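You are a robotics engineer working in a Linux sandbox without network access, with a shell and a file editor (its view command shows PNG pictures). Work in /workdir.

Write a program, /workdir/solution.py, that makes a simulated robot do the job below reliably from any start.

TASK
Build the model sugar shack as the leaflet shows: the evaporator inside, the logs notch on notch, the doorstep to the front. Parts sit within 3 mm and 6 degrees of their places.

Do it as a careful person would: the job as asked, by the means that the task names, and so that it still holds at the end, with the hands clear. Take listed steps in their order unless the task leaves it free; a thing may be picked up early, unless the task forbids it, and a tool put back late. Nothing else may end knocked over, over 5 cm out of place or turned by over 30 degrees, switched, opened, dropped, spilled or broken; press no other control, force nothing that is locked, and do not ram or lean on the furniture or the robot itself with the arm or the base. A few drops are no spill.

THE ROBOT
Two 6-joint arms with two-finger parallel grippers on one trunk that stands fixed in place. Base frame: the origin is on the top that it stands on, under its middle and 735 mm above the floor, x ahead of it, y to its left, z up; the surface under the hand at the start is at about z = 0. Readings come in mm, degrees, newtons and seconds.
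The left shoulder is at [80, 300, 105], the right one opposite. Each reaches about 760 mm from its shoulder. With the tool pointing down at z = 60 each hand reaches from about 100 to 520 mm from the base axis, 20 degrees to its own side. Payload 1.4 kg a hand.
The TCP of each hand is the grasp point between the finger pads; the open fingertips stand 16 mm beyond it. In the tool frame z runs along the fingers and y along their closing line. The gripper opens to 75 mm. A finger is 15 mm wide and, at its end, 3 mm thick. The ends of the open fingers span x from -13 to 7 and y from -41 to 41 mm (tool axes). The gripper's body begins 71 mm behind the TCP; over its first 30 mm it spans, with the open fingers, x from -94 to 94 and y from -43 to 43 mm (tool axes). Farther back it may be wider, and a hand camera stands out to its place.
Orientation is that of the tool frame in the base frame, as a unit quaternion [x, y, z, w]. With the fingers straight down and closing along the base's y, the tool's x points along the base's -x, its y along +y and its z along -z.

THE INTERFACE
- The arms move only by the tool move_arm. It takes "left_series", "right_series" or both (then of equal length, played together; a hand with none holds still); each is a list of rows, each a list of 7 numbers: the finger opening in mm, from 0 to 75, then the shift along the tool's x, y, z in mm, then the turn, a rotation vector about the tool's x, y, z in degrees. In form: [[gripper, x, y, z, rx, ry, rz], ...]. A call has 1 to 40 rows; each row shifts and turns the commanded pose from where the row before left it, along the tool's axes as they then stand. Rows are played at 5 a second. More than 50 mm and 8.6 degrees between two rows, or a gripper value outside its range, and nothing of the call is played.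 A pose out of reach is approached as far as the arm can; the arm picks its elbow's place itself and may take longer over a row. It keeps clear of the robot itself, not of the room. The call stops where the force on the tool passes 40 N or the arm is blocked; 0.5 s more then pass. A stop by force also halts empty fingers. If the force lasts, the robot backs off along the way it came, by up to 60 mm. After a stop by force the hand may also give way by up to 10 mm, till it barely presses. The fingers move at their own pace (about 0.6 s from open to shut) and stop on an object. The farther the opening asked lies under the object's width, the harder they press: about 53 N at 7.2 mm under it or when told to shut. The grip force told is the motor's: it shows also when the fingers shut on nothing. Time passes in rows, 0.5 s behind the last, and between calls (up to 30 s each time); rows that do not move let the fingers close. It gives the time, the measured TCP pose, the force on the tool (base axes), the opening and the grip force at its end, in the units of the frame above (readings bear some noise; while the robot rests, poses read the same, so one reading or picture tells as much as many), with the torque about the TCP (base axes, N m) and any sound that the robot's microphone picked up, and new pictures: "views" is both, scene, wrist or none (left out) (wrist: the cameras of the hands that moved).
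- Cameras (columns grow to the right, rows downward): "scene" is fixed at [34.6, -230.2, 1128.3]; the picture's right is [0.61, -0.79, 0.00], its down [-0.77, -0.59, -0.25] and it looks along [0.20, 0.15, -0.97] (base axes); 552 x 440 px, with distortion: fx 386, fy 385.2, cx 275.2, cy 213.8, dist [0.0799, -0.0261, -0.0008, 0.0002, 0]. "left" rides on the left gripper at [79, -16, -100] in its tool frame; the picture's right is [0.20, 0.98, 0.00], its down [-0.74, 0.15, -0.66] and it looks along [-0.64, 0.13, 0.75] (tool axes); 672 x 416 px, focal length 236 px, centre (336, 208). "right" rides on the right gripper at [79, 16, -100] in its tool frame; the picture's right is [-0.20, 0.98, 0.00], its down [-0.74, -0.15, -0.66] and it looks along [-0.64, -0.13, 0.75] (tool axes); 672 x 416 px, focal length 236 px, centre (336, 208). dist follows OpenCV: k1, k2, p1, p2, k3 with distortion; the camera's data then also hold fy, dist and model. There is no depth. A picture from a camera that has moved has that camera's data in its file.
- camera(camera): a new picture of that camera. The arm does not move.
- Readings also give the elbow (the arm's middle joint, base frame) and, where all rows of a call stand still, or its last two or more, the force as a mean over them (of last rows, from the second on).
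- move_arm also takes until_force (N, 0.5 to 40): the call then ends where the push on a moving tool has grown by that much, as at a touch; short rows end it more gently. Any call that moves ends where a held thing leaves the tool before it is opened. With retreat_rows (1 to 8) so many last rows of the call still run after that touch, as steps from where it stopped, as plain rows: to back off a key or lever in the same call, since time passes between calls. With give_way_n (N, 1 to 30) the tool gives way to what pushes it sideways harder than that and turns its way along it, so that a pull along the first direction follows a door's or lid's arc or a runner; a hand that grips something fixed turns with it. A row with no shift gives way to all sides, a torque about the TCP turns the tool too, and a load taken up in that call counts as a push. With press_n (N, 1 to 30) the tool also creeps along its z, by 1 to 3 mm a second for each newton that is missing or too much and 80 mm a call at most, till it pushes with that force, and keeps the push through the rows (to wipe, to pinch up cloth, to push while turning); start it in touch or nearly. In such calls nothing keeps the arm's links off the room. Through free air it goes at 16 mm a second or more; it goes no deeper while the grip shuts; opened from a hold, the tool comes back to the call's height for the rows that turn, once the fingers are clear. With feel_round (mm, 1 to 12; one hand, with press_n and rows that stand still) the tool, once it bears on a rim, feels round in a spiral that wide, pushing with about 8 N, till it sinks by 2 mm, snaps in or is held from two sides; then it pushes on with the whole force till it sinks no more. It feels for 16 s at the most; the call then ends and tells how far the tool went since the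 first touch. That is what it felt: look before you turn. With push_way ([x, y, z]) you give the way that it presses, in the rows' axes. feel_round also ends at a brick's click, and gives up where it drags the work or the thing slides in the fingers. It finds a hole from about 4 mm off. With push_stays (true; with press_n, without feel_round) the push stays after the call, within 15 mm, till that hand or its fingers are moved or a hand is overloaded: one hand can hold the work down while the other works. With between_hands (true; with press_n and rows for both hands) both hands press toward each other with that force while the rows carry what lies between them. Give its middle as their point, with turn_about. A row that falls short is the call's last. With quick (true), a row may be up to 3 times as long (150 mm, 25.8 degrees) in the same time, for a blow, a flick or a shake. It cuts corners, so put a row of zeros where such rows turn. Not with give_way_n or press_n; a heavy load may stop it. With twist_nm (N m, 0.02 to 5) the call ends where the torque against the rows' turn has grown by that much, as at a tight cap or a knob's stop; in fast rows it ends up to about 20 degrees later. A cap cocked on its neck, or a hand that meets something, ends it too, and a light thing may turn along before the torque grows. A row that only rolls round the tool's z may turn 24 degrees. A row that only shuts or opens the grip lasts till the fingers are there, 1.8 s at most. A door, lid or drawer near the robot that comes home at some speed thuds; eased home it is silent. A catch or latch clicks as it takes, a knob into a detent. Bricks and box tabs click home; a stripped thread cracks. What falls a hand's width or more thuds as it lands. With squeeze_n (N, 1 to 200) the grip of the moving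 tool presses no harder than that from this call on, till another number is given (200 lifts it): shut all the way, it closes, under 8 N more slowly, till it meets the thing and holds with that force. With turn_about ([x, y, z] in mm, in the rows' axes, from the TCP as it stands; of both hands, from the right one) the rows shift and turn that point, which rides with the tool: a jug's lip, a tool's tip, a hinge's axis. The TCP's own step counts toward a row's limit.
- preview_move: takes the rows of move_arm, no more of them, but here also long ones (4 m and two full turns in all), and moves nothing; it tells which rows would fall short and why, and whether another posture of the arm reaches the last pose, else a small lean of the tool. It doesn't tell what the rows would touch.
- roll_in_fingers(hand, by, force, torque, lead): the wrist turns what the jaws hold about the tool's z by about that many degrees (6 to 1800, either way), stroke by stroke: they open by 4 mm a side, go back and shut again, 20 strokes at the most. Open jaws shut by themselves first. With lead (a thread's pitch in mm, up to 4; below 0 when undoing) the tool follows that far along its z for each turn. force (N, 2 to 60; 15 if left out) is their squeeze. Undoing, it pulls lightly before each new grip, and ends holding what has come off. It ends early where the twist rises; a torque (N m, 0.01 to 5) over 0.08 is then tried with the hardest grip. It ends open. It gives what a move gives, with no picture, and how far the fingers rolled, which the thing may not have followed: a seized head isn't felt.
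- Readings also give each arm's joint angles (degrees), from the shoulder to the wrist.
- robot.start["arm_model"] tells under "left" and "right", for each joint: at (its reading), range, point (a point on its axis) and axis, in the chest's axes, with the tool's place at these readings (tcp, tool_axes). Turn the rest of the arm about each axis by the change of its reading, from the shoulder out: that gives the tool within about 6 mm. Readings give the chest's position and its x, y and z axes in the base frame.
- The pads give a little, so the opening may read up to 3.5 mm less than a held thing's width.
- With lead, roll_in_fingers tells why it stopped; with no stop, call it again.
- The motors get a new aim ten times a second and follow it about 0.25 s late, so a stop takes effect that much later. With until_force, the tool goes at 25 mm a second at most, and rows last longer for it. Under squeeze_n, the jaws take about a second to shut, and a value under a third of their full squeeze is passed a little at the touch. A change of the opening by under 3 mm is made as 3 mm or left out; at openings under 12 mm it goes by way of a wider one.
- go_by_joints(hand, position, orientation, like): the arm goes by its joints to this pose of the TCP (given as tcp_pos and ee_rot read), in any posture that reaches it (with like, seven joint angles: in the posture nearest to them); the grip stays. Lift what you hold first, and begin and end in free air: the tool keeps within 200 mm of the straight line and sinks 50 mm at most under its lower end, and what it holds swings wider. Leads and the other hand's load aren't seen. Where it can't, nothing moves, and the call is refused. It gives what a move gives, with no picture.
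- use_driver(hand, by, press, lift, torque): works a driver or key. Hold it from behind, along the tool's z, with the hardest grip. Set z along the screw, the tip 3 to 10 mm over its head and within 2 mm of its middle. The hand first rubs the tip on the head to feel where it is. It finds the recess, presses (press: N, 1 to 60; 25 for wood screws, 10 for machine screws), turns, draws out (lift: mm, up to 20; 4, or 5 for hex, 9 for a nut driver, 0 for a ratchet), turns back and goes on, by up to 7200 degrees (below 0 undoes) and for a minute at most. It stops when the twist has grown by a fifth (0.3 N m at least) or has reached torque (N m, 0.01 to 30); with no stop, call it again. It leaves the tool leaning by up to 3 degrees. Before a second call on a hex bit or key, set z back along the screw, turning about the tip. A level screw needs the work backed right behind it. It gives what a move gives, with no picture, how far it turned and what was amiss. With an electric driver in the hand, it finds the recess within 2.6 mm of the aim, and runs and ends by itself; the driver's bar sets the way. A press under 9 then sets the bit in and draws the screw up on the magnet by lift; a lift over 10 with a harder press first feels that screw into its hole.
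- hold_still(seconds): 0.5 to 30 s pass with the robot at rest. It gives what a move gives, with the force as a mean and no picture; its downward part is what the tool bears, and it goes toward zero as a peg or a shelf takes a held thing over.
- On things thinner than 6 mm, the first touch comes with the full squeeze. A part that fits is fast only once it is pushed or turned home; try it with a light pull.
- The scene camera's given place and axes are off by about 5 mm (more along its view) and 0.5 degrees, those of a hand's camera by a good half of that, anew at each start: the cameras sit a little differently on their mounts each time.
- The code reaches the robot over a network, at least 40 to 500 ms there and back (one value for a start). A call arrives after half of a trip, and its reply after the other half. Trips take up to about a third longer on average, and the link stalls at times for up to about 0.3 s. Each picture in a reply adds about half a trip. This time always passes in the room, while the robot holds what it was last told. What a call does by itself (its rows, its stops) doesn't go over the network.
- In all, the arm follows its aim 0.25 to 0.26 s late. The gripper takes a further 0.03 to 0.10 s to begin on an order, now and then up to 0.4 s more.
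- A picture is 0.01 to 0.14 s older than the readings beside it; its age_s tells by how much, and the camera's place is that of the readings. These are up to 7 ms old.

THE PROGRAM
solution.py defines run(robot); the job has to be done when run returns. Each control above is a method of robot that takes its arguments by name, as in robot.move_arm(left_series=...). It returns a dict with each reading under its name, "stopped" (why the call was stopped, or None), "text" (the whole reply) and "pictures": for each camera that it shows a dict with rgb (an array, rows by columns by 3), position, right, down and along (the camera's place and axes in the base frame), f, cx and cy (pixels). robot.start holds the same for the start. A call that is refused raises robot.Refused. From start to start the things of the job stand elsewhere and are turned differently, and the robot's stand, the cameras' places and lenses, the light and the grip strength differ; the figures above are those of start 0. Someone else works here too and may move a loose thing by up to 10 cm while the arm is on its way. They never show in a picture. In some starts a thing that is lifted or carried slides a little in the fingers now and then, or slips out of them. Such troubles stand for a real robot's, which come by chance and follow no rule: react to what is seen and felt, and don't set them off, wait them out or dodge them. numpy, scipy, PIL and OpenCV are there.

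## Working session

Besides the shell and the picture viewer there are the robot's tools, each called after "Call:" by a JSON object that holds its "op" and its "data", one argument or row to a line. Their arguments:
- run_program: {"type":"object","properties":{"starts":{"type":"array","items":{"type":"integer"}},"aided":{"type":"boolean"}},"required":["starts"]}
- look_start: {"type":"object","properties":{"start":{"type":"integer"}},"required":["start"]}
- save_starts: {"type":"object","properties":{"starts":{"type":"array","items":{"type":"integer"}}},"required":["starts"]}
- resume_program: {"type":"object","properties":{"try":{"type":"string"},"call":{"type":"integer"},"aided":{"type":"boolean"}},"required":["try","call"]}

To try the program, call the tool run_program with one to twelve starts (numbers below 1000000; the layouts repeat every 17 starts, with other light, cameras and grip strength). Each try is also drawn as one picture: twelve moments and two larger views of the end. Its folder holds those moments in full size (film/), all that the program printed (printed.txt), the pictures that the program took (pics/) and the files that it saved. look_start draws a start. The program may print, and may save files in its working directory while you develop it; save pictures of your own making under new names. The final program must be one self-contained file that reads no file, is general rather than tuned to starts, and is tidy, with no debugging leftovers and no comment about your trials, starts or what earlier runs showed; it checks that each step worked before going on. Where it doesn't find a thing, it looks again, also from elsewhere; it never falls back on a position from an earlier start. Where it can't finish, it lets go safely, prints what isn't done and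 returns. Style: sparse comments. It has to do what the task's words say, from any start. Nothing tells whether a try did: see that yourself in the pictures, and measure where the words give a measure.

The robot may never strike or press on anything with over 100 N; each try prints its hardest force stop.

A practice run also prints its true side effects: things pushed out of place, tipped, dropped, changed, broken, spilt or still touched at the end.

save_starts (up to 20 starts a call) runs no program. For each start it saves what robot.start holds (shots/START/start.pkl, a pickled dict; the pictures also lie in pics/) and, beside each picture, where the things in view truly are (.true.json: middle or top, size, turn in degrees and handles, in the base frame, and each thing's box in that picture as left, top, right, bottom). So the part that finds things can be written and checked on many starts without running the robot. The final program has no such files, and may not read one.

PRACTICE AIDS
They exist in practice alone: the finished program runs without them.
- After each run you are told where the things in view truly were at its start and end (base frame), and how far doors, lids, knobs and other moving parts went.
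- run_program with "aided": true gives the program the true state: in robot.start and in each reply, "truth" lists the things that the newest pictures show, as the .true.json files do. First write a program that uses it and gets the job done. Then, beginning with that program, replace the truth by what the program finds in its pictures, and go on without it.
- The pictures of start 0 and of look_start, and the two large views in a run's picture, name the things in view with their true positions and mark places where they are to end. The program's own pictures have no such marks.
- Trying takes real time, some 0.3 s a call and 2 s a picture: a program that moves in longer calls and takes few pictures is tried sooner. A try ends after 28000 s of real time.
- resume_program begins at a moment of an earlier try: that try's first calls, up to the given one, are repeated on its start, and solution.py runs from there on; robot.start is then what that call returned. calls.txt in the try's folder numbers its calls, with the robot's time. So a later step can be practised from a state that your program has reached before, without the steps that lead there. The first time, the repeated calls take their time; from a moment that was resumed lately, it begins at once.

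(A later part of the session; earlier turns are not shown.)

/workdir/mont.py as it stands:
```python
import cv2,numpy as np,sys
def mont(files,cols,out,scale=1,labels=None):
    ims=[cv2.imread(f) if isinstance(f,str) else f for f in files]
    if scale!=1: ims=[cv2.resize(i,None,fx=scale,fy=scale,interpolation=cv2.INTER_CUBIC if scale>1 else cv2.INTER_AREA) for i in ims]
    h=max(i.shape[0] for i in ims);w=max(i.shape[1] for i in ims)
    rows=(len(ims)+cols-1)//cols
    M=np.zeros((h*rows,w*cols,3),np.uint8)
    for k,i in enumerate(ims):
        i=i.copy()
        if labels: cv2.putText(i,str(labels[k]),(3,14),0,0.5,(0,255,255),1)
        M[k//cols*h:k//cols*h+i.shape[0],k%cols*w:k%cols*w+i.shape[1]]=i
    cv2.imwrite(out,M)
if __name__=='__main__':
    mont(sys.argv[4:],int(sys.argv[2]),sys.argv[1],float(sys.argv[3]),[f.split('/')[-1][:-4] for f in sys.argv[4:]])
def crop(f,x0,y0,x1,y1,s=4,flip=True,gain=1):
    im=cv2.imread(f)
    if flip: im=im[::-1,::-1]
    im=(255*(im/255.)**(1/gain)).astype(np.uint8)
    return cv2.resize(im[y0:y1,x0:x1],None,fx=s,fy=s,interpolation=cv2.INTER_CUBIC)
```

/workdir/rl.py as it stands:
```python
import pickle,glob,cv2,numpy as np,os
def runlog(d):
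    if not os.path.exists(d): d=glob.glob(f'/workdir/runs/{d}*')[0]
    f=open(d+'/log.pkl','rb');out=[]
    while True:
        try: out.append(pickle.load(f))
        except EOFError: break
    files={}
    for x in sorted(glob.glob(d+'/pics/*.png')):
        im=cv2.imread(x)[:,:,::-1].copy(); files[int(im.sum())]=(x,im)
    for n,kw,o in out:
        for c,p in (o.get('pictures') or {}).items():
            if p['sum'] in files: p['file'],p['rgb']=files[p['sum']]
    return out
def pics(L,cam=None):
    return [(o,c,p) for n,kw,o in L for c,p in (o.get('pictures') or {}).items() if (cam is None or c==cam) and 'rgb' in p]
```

Call:
{"op": "run_program", "data": {
  "starts": [9,10,11,12,13,14,15,16],
  "aided": true
}}

```text
start 9: the program ran to its end; ended at 102 s after 41 calls; force stops 0; side effects: none; picture: runs/009_start9/film.png
truly, at the start (base frame, mm): model base middle [335.0, -40.0, 15.0], turned 176.0 degrees; short log middle [210.0, 334.0, 9.0], turned 17.0 degrees; short log middle [458.0, 373.0, 9.0], turned 5.0 degrees; long log middle [202.0, 163.0, 9.0], turned -58.0 degrees; long log middle [298.0, 250.0, 9.0], turned -89.0 degrees; short log middle [274.0, 387.0, 9.0], turned -1.0 degrees; short log middle [441.0, 420.0, 9.0], turned 7.0 degrees; long log middle [374.0, 236.0, 9.0], turned -89.0 degrees; long log middle [423.0, 258.0, 9.0], turned -88.0 degrees; short log middle [259.0, 499.0, 9.0], turned 169.0 degrees; short log middle [446.0, 496.0, 9.0], turned 18.0 degrees; long log middle [469.0, 258.0, 9.0], turned -96.0 degrees; long log middle [531.0, 218.0, 9.0], turned -89.0 degrees; gable middle [232.0, -404.0, 24.0], turned 78.0 degrees; gable middle [603.0, -323.0, 24.0], turned 165.0 degrees; red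 roof middle [455.0, -225.0, 33.0], turned -79.0 degrees
truly, at the end (base frame, mm): model base middle [335.0, -40.0, 15.0], turned 176.0 degrees; short log middle [210.0, 334.0, 9.0], turned 17.0 degrees; short log middle [458.0, 373.0, 9.0], turned 5.0 degrees; long log middle [202.0, 163.0, 9.0], turned -58.0 degrees; long log middle [298.0, 250.0, 9.0], turned -89.0 degrees; short log middle [274.0, 387.0, 9.0], turned -1.0 degrees; short log middle [441.0, 420.0, 9.0], turned 7.0 degrees; long log middle [374.0, 236.0, 9.0], turned -89.0 degrees; long log middle [423.0, 258.0, 9.0], turned -88.0 degrees; short log middle [259.0, 499.0, 9.0], turned 169.0 degrees; short log middle [446.0, 496.0, 9.0], turned 18.0 degrees; long log middle [469.0, 258.0, 9.0], turned -96.0 degrees; long log middle [531.0, 218.0, 9.0], turned -89.0 degrees; gable middle [603.0, -323.0, 24.0], turned 165.0 degrees; red roof middle [455.0, -225.0, 33.0], turned -79.0 degrees; white cupola middle [318.0, 103.0, 15.0], turned -52.0 degrees

start 10: the program ran to its end; ended at 87 s after 42 calls; force stops 0; side effects: none; picture: runs/009_start10/film.png
truly, at the start (base frame, mm): model base middle [312.0, 46.0, 15.0], turned -162.0 degrees; short log middle [263.0, 354.0, 9.0], turned 8.0 degrees; short log middle [435.0, 374.0, 9.0], turned -4.0 degrees; long log middle [192.0, 242.0, 9.0], turned -99.0 degrees; long log middle [312.0, 245.0, 9.0], turned -86.0 degrees; short log middle [272.0, 411.0, 9.0], turned 18.0 degrees; short log middle [464.0, 424.0, 9.0], turned -5.0 degrees; long log middle [367.0, 256.0, 9.0], turned -88.0 degrees; long log middle [407.0, 261.0, 9.0], turned -87.0 degrees; short log middle [274.0, 492.0, 9.0], turned -5.0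 degrees; short log middle [475.0, 470.0, 9.0], turned 3.0 degrees; long log middle [463.0, 248.0, 9.0], turned -90.0 degrees; long log middle [526.0, 198.0, 9.0], turned -96.0 degrees; gable middle [564.0, -385.0, 24.0], turned -177.0 degrees; gable middle [203.0, -367.0, 24.0], turned -14.0 degrees; red roof middle [418.0, -170.0, 33.0], turned 103.0 degrees
truly, at the end (base frame, mm): model base middle [312.0, 46.0, 15.0], turned -162.0 degrees; short log middle [263.0, 354.0, 9.0], turned 8.0 degrees; short log middle [435.0, 374.0, 9.0], turned -4.0 degrees; long log middle [192.0, 242.0, 9.0], turned -99.0 degrees; long log middle [312.0, 245.0, 9.0], turned -86.0 degrees; short log middle [272.0, 411.0, 9.0], turned 18.0 degrees; short log middle [464.0, 424.0, 9.0], turned -5.0 degrees; long log middle [367.0, 256.0, 9.0], turned -88.0 degrees; long log middle [407.0, 261.0, 9.0], turned -87.0 degrees; short log middle [274.0, 492.0, 9.0], turned -5.0 degrees; short log middle [475.0, 470.0, 9.0], turned 3.0 degrees; long log middle [463.0, 248.0, 9.0], turned -90.0 degrees; long log middle [526.0, 198.0, 9.0], turned -96.0 degrees; gable middle [564.0, -385.0, 24.0], turned -177.0 degrees; gable middle [203.0, -367.0, 24.0], turned -14.0 degrees; red roof middle [418.0, -170.0, 33.0], turned 103.0 degrees

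start 11: the program ran to its end; ended at 78 s after 40 calls; force stops 0; side effects: none; picture: runs/009_start11/film.png
truly, at the start (base frame, mm): model base middle [345.0, 69.0, 15.0], turned -99.0 degrees; short log middle [284.0, 415.0, 9.0], turned 3.0 degrees; short log middle [461.0, 427.0, 9.0], turned -3.0 degrees; long log middle [160.0, 313.0, 9.0], turned -78.0 degrees; long log middle [263.0, 303.0, 9.0], turned -93.0 degrees; short log middle [277.0, 471.0, 9.0], turned 9.0 degrees; short log middle [435.0, 469.0, 9.0], turned 5.0 degrees; long log middle [314.0, 282.0, 9.0], turned -80.0 degrees; long log middle [362.0, 298.0, 9.0], turned -90.0 degrees; short log middle [232.0, 554.0, 9.0], turned 8.0 degrees; short log middle [423.0, 548.0, 9.0], turned -12.0 degrees; long log middle [410.0, 285.0, 9.0], turned -90.0 degrees; long log middle [459.0, 286.0, 9.0], turned -96.0 degrees; gable middle [394.0, -341.0, 24.0], turned 176.0 degrees; gable middle [142.0, -101.0, 24.0], turned -5.0 degrees; red roof middle [414.0, -143.0, 33.0], turned -88.0 degrees
truly, at the end (base frame, mm): model base middle [345.0, 69.0, 15.0], turned -99.0 degrees; short log middle [284.0, 415.0, 9.0], turned 3.0 degrees; short log middle [461.0, 427.0, 9.0], turned -3.0 degrees; long log middle [160.0, 313.0, 9.0], turned -78.0 degrees; long log middle [263.0, 303.0, 9.0], turned -93.0 degrees; short log middle [277.0, 471.0, 9.0], turned 9.0 degrees; short log middle [435.0, 469.0, 9.0], turned 5.0 degrees; long log middle [314.0, 282.0, 9.0], turned -80.0 degrees; long log middle [362.0, 298.0, 9.0], turned -90.0 degrees; short log middle [232.0, 554.0, 9.0], turned 8.0 degrees; short log middle [423.0, 548.0, 9.0], turned -12.0 degrees;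 long log middle [410.0, 285.0, 9.0], turned -90.0 degrees; long log middle [459.0, 286.0, 9.0], turned -96.0 degrees; gable middle [394.0, -341.0, 24.0], turned 176.0 degrees; gable middle [142.0, -101.0, 24.0], turned -5.0 degrees; red roof middle [414.0, -143.0, 33.0], turned -88.0 degrees

start 12: the program ran to its end; ended at 85 s after 42 calls; force stops 0; side effects: none; picture: runs/009_start12/film.png
truly, at the start (base frame, mm): model base middle [384.0, 86.0, 15.0], turned -90.0 degrees; short log middle [274.0, 423.0, 9.0], turned -4.0 degrees; short log middle [530.0, 414.0, 9.0], turned 5.0 degrees; long log middle [162.0, 269.0, 9.0], turned -75.0 degrees; long log middle [278.0, 303.0, 9.0], turned -73.0 degrees; short log middle [272.0, 475.0, 9.0], turned 5.0 degrees; short log middle [402.0, 441.0, 9.0], turned 17.0 degrees; long log middle [364.0, 293.0, 9.0], turned -101.0 degrees; long log middle [412.0, 298.0, 9.0], turned -90.0 degrees; short log middle [245.0, 543.0, 9.0], turned -21.0 degrees; short log middle [383.0, 553.0, 9.0], turned 37.0 degrees; long log middle [463.0, 306.0, 9.0], turned -90.0 degrees; long log middle [509.0, 303.0, 9.0], turned -92.0 degrees; gable middle [321.0, -364.0, 24.0], turned 13.0 degrees; gable middle [660.0, -297.0, 24.0], turned -7.0 degrees; red roof middle [441.0, -140.0, 33.0], turned -84.0 degrees
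truly, at the end (base frame, mm): model base middle [384.0, 86.0, 15.0], turned -90.0 degrees; short log middle [274.0, 423.0, 9.0], turned -4.0 degrees; short log middle [530.0, 414.0, 9.0], turned 5.0 degrees; long log middle [162.0, 269.0, 9.0], turned -75.0 degrees; long log middle [278.0, 303.0, 9.0], turned -73.0 degrees; short log middle [272.0, 475.0, 9.0], turned 5.0 degrees; short log middle [402.0, 441.0, 9.0], turned 17.0 degrees; long log middle [364.0, 293.0, 9.0], turned -101.0 degrees; long log middle [412.0, 298.0, 9.0], turned -90.0 degrees; short log middle [245.0, 543.0, 9.0], turned -21.0 degrees; short log middle [383.0, 553.0, 9.0], turned 37.0 degrees; long log middle [463.0, 306.0, 9.0], turned -90.0 degrees; long log middle [509.0, 303.0, 9.0], turned -92.0 degrees; gable middle [321.0, -364.0, 24.0], turned 13.0 degrees; gable middle [660.0, -297.0, 24.0], turned -7.0 degrees; red roof middle [441.0, -140.0, 33.0], turned -84.0 degrees

start 13: the program ran to its end; ended at 87 s after 42 calls; force stops 0; side effects: none; picture: runs/009_start13/film.png
truly, at the start (base frame, mm): model base middle [380.0, -122.0, 15.0], turned -87.0 degrees; short log middle [278.0, 239.0, 9.0], turned 2.0 degrees; short log middle [430.0, 255.0, 9.0], turned -17.0 degrees; long log middle [218.0, 95.0, 9.0], turned -104.0 degrees; long log middle [285.0, 126.0, 9.0], turned -97.0 degrees; short log middle [276.0, 280.0, 9.0], turned 2.0 degrees; short log middle [558.0, 306.0, 9.0], turned -4.0 degrees; long log middle [348.0, 118.0, 9.0], turned -99.0 degrees; long log middle [418.0, 103.0, 9.0], turned -93.0 degrees; short log middle [241.0, 345.0, 9.0], turned -9.0 degrees; short log middle [420.0, 411.0, 9.0], turned -39.0 degrees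; long log middle [470.0, 138.0, 9.0], turned -91.0 degrees; long log middle [510.0, 148.0, 9.0], turned -90.0 degrees; gable middle [412.0, -590.0, 24.0], turned 177.0 degrees; gable middle [137.0, -479.0, 24.0], turned -118.0 degrees; red roof middle [615.0, -461.0, 33.0], turned 23.0 degrees
truly, at the end (base frame, mm): model base middle [380.0, -122.0, 15.0], turned -87.0 degrees; short log middle [278.0, 239.0, 9.0], turned 2.0 degrees; short log middle [430.0, 255.0, 9.0], turned -17.0 degrees; long log middle [218.0, 95.0, 9.0], turned -104.0 degrees; long log middle [285.0, 126.0, 9.0], turned -97.0 degrees; short log middle [276.0, 280.0, 9.0], turned 2.0 degrees; short log middle [558.0, 306.0, 9.0], turned -4.0 degrees; long log middle [348.0, 118.0, 9.0], turned -99.0 degrees; long log middle [418.0, 103.0, 9.0], turned -93.0 degrees; short log middle [241.0, 345.0, 9.0], turned -9.0 degrees; short log middle [420.0, 411.0, 9.0], turned -39.0 degrees; long log middle [470.0, 138.0, 9.0], turned -91.0 degrees; long log middle [510.0, 148.0, 9.0], turned -90.0 degrees; gable middle [412.0, -590.0, 24.0], turned 177.0 degrees; gable middle [137.0, -479.0, 24.0], turned -118.0 degrees; red roof middle [615.0, -461.0, 33.0], turned 23.0 degrees

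start 14: the program ran to its end; ended at 90 s after 42 calls; force stops 0; side effects: none; picture: runs/009_start14/film.png
truly, at the start (base frame, mm): model base middle [382.0, -163.0, 15.0], turned 7.0 degrees; short log middle [330.0, 172.0, 9.0], turned 3.0 degrees; short log middle [472.0, 169.0, 9.0], turned -1.0 degrees; long log middle [201.0, -17.0, 9.0], turned -63.0 degrees; long log middle [299.0, 25.0, 9.0], turned -98.0 degrees; short log middle [195.0, 101.0, 9.0], turned 17.0 degrees; short log middle [453.0, 214.0, 9.0], turned 4.0 degrees; long log middle [352.0, 59.0, 9.0], turned -84.0 degrees; long log middle [408.0, 22.0, 9.0], turned -100.0 degrees; short log middle [363.0, 301.0, 9.0], turned -3.0 degrees; short log middle [505.0, 270.0, 9.0], turned 8.0 degrees; long log middle [462.0, 57.0, 9.0], turned -95.0 degrees; long log middle [512.0, 27.0, 9.0], turned -88.0 degrees; gable middle [455.0, -478.0, 24.0], turned 105.0 degrees; gable middle [204.0, -652.0, 24.0], turned -41.0 degrees; red roof middle [418.0, -346.0, 33.0], turned 175.0 degrees
truly, at the end (base frame, mm): model base middle [382.0, -163.0, 15.0], turned 7.0 degrees; short log middle [330.0, 172.0, 9.0], turned 3.0 degrees; short log middle [472.0, 169.0, 9.0], turned -1.0 degrees; long log middle [201.0, -17.0, 9.0], turned -63.0 degrees; long log middle [299.0, 25.0, 9.0], turned -98.0 degrees; short log middle [453.0, 214.0, 9.0], turned 4.0 degrees; long log middle [352.0, 59.0, 9.0], turned -84.0 degrees; long log middle [408.0, 22.0, 9.0], turned -100.0 degrees; short log middle [363.0, 301.0, 9.0], turned -3.0 degrees; short log middle [505.0, 270.0, 9.0], turned 8.0 degrees; long log middle [462.0, 57.0, 9.0], turned -95.0 degrees; long log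 middle [512.0, 27.0, 9.0], turned -88.0 degrees; gable middle [455.0, -478.0, 24.0], turned 105.0 degrees; gable middle [204.0, -652.0, 24.0], turned -41.0 degrees; red roof middle [418.0, -346.0, 33.0], turned 175.0 degrees; white cupola middle [454.0, -569.0, 15.0], turned 170.0 degrees

start 15: the program ran to its end; ended at 98 s after 46 calls; force stops 0; side effects: none; picture: runs/009_start15/film.png
truly, at the start (base frame, mm): model base middle [394.0, 14.0, 15.0], turned 113.0 degrees; short log middle [320.0, 374.0, 9.0], turned 1.0 degrees; short log middle [492.0, 367.0, 9.0], turned -3.0 degrees; long log middle [214.0, 194.0, 9.0], turned -72.0 degrees; long log middle [280.0, 254.0, 9.0], turned -94.0 degrees; short log middle [282.0, 413.0, 9.0], turned 6.0 degrees; short log middle [460.0, 413.0, 9.0], turned -6.0 degrees; long log middle [356.0, 240.0, 9.0], turned -86.0 degrees; long log middle [403.0, 237.0, 9.0], turned -92.0 degrees; short log middle [301.0, 498.0, 9.0], turned 31.0 degrees; short log middle [483.0, 495.0, 9.0], turned 41.0 degrees; long log middle [464.0, 255.0, 9.0], turned -90.0 degrees; long log middle [504.0, 252.0, 9.0], turned -94.0 degrees; gable middle [352.0, -188.0, 24.0], turned 70.0 degrees; gable middle [284.0, -437.0, 24.0], turned -59.0 degrees; red roof middle [494.0, -230.0, 33.0], turned -87.0 degrees
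truly, at the end (base frame, mm): model base middle [394.0, 14.0, 15.0], turned 113.0 degrees; short log middle [320.0, 374.0, 9.0], turned 1.0 degrees; short log middle [492.0, 367.0, 9.0], turned -3.0 degrees; long log middle [214.0, 194.0, 9.0], turned -72.0 degrees; long log middle [280.0, 254.0, 9.0], turned -94.0 degrees; short log middle [282.0, 413.0, 9.0], turned 6.0 degrees; short log middle [460.0, 413.0, 9.0], turned -6.0 degrees; long log middle [356.0, 240.0, 9.0], turned -86.0 degrees; long log middle [403.0, 237.0, 9.0], turned -92.0 degrees; short log middle [301.0, 498.0, 9.0], turned 31.0 degrees; short log middle [483.0, 495.0, 9.0], turned 41.0 degrees; long log middle [464.0, 255.0, 9.0], turned -90.0 degrees; long log middle [504.0, 252.0, 9.0], turned -94.0 degrees; gable middle [284.0, -437.0, 24.0], turned -59.0 degrees; red roof middle [494.0, -230.0, 33.0], turned -87.0 degrees; model chimney middle [432.0, -338.0, 70.0], turned -74.0 degrees

start 16: the program ran to its end; ended at 94 s after 40 calls; force stops 0; side effects: none; picture: runs/009_start16/film.png
truly, at the start (base frame, mm): model base middle [240.0, 65.0, 15.0], turned -19.0 degrees; short log middle [238.0, 419.0, 9.0], turned -6.0 degrees; short log middle [439.0, 417.0, 9.0], turned -9.0 degrees; long log middle [202.0, 300.0, 9.0], turned -77.0 degrees; long log middle [291.0, 285.0, 9.0], turned -97.0 degrees; short log middle [323.0, 469.0, 9.0], turned 7.0 degrees; short log middle [475.0, 475.0, 9.0], turned 2.0 degrees; long log middle [363.0, 284.0, 9.0], turned -98.0 degrees; long log middle [424.0, 302.0, 9.0], turned -89.0 degrees; short log middle [255.0, 533.0, 9.0], turned 20.0 degrees; short log middle [555.0, 536.0, 9.0], turned -18.0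 degrees; long log middle [460.0, 293.0, 9.0], turned -89.0 degrees; long log middle [498.0, 255.0, 9.0], turned -91.0 degrees; gable middle [268.0, -291.0, 24.0], turned -96.0 degrees; gable middle [335.0, -414.0, 24.0], turned 95.0 degrees; red roof middle [457.0, -36.0, 33.0], turned -93.0 degrees
truly, at the end (base frame, mm): model base middle [240.0, 65.0, 15.0], turned -19.0 degrees; short log middle [238.0, 419.0, 9.0], turned -6.0 degrees; short log middle [439.0, 417.0, 9.0], turned -9.0 degrees; long log middle [202.0, 300.0, 9.0], turned -77.0 degrees; long log middle [291.0, 285.0, 9.0], turned -97.0 degrees; short log middle [323.0, 469.0, 9.0], turned 7.0 degrees; short log middle [475.0, 475.0, 9.0], turned 2.0 degrees; long log middle [363.0, 284.0, 9.0], turned -98.0 degrees; long log middle [424.0, 302.0, 9.0], turned -89.0 degrees; short log middle [255.0, 533.0, 9.0], turned 20.0 degrees; short log middle [555.0, 536.0, 9.0], turned -18.0 degrees; long log middle [460.0, 293.0, 9.0], turned -89.0 degrees; long log middle [498.0, 255.0, 9.0], turned -91.0 degrees; gable middle [268.0, -291.0, 24.0], turned -96.0 degrees; gable middle [335.0, -414.0, 24.0], turned 95.0 degrees; red roof middle [457.0, -36.0, 33.0], turned -93.0 degrees
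```

```bash
cd /workdir; ls runs/009_start9 runs/009_start9/pics | head -14; cat runs/008_start0/pics/006_right.json; head -c 600 runs/008_start0/calls.txt; python3 - <<'E'
from rl import *
from mont import *
L=runlog('009_start14');ps=pics(L)
print([(t['name'],t['centre'],t.get('size')) for t in ps[5][0]['truth']])
mont([p['rgb'][::-1,::-1,::-1].copy() for o,c,p in ps[3:19]],4,'view/f.png',.74)
E
```

```text
runs/009_start9:
calls.txt
film
film.png
log.pkl
pics
printed.txt
solution.py

runs/009_start9/pics:
000_left.json
000_left.png
000_right.json
000_right.png
{"position": [341.9, -121.5, 359.4], "right": [0.821, 0.2702, 0.5028], "down": [0.347, -0.9357, -0.0637], "along": [0.4533, 0.2268, -0.8621], "f": 236.1, "cx": 336.0, "cy": 208.0, "age_s": 0.026}1 1.4 s move_arm
2 2.9 s move_arm
3 6.4 s move_arm
4 9.6 s move_arm
5 10.4 s move_arm
6 12.2 s move_arm
7 13.0 s move_arm
8 16.1 s move_arm
9 16.9 s move_arm
10 18.9 s move_arm
11 19.7 s move_arm
12 21.4 s move_arm
13 22.3 s move_arm
14 24.8 s move_arm
15 25.6 s move_arm
16 28.1 s move_arm
17 28.9 s move_arm
18 32.3 s move_arm
19 33.1 s move_arm
20 39.5 s move_arm
21 40.3 s move_arm
22 45.4 s move_arm
23 50.7 s move_arm
24 51.5 s move_arm
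25 53.0 s move_arm
26 53.8 s move_arm
27 58.0 s move_arm
28 58.8 s move_arm
29 60.5 s move_arm
30 61.3 s move_arm
31 62.8 s move_arm
32 63.7 s move_arm
33 67[('model base', [382.0, -163.0, 15.0], [224.0, 148.0, 31.0]), ('short log', [330.0, 172.0, 9.0], [110.0, 18.0, 18.0]), ('short log', [472.0, 169.0, 9.0], [110.0, 18.0, 18.0]), ('long log', [201.0, -17.0, 9.0], [150.0, 18.0, 18.0]), ('long log', [299.0, 25.0, 9.0], [150.0, 18.0, 18.0]), ('short log', [195.0, 101.0, 9.0], [110.0, 18.0, 18.0]), ('short log', [453.0, 214.0, 9.0], [110.0, 18.0, 18.0]), ('long log', [352.0, 59.0, 9.0], [150.0, 18.0, 18.0]), ('long log', [408.0, 22.0, 9.0], [150.0, 18.0, 18.0]), ('short log', [363.0, 301.0, 9.0], [110.0, 18.0, 18.0]), ('short log', [505.0, 270.0, 9.0], [110.0, 18.0, 18.0]), ('long log', [462.0, 57.0, 9.0], [150.0, 18.0, 18.0]), ('long log', [512.0, 27.0, 9.0], [150.0, 18.0, 18.0]), ('gable', [455.0, -478.0, 24.0], [18.0, 110.0, 49.0]), ('gable', [204.0, -652.0, 24.0], [18.0, 110.0, 49.0]), ('red roof', [418.0, -346.0, 33.0], [138.0, 128.0, 66.0])]
```

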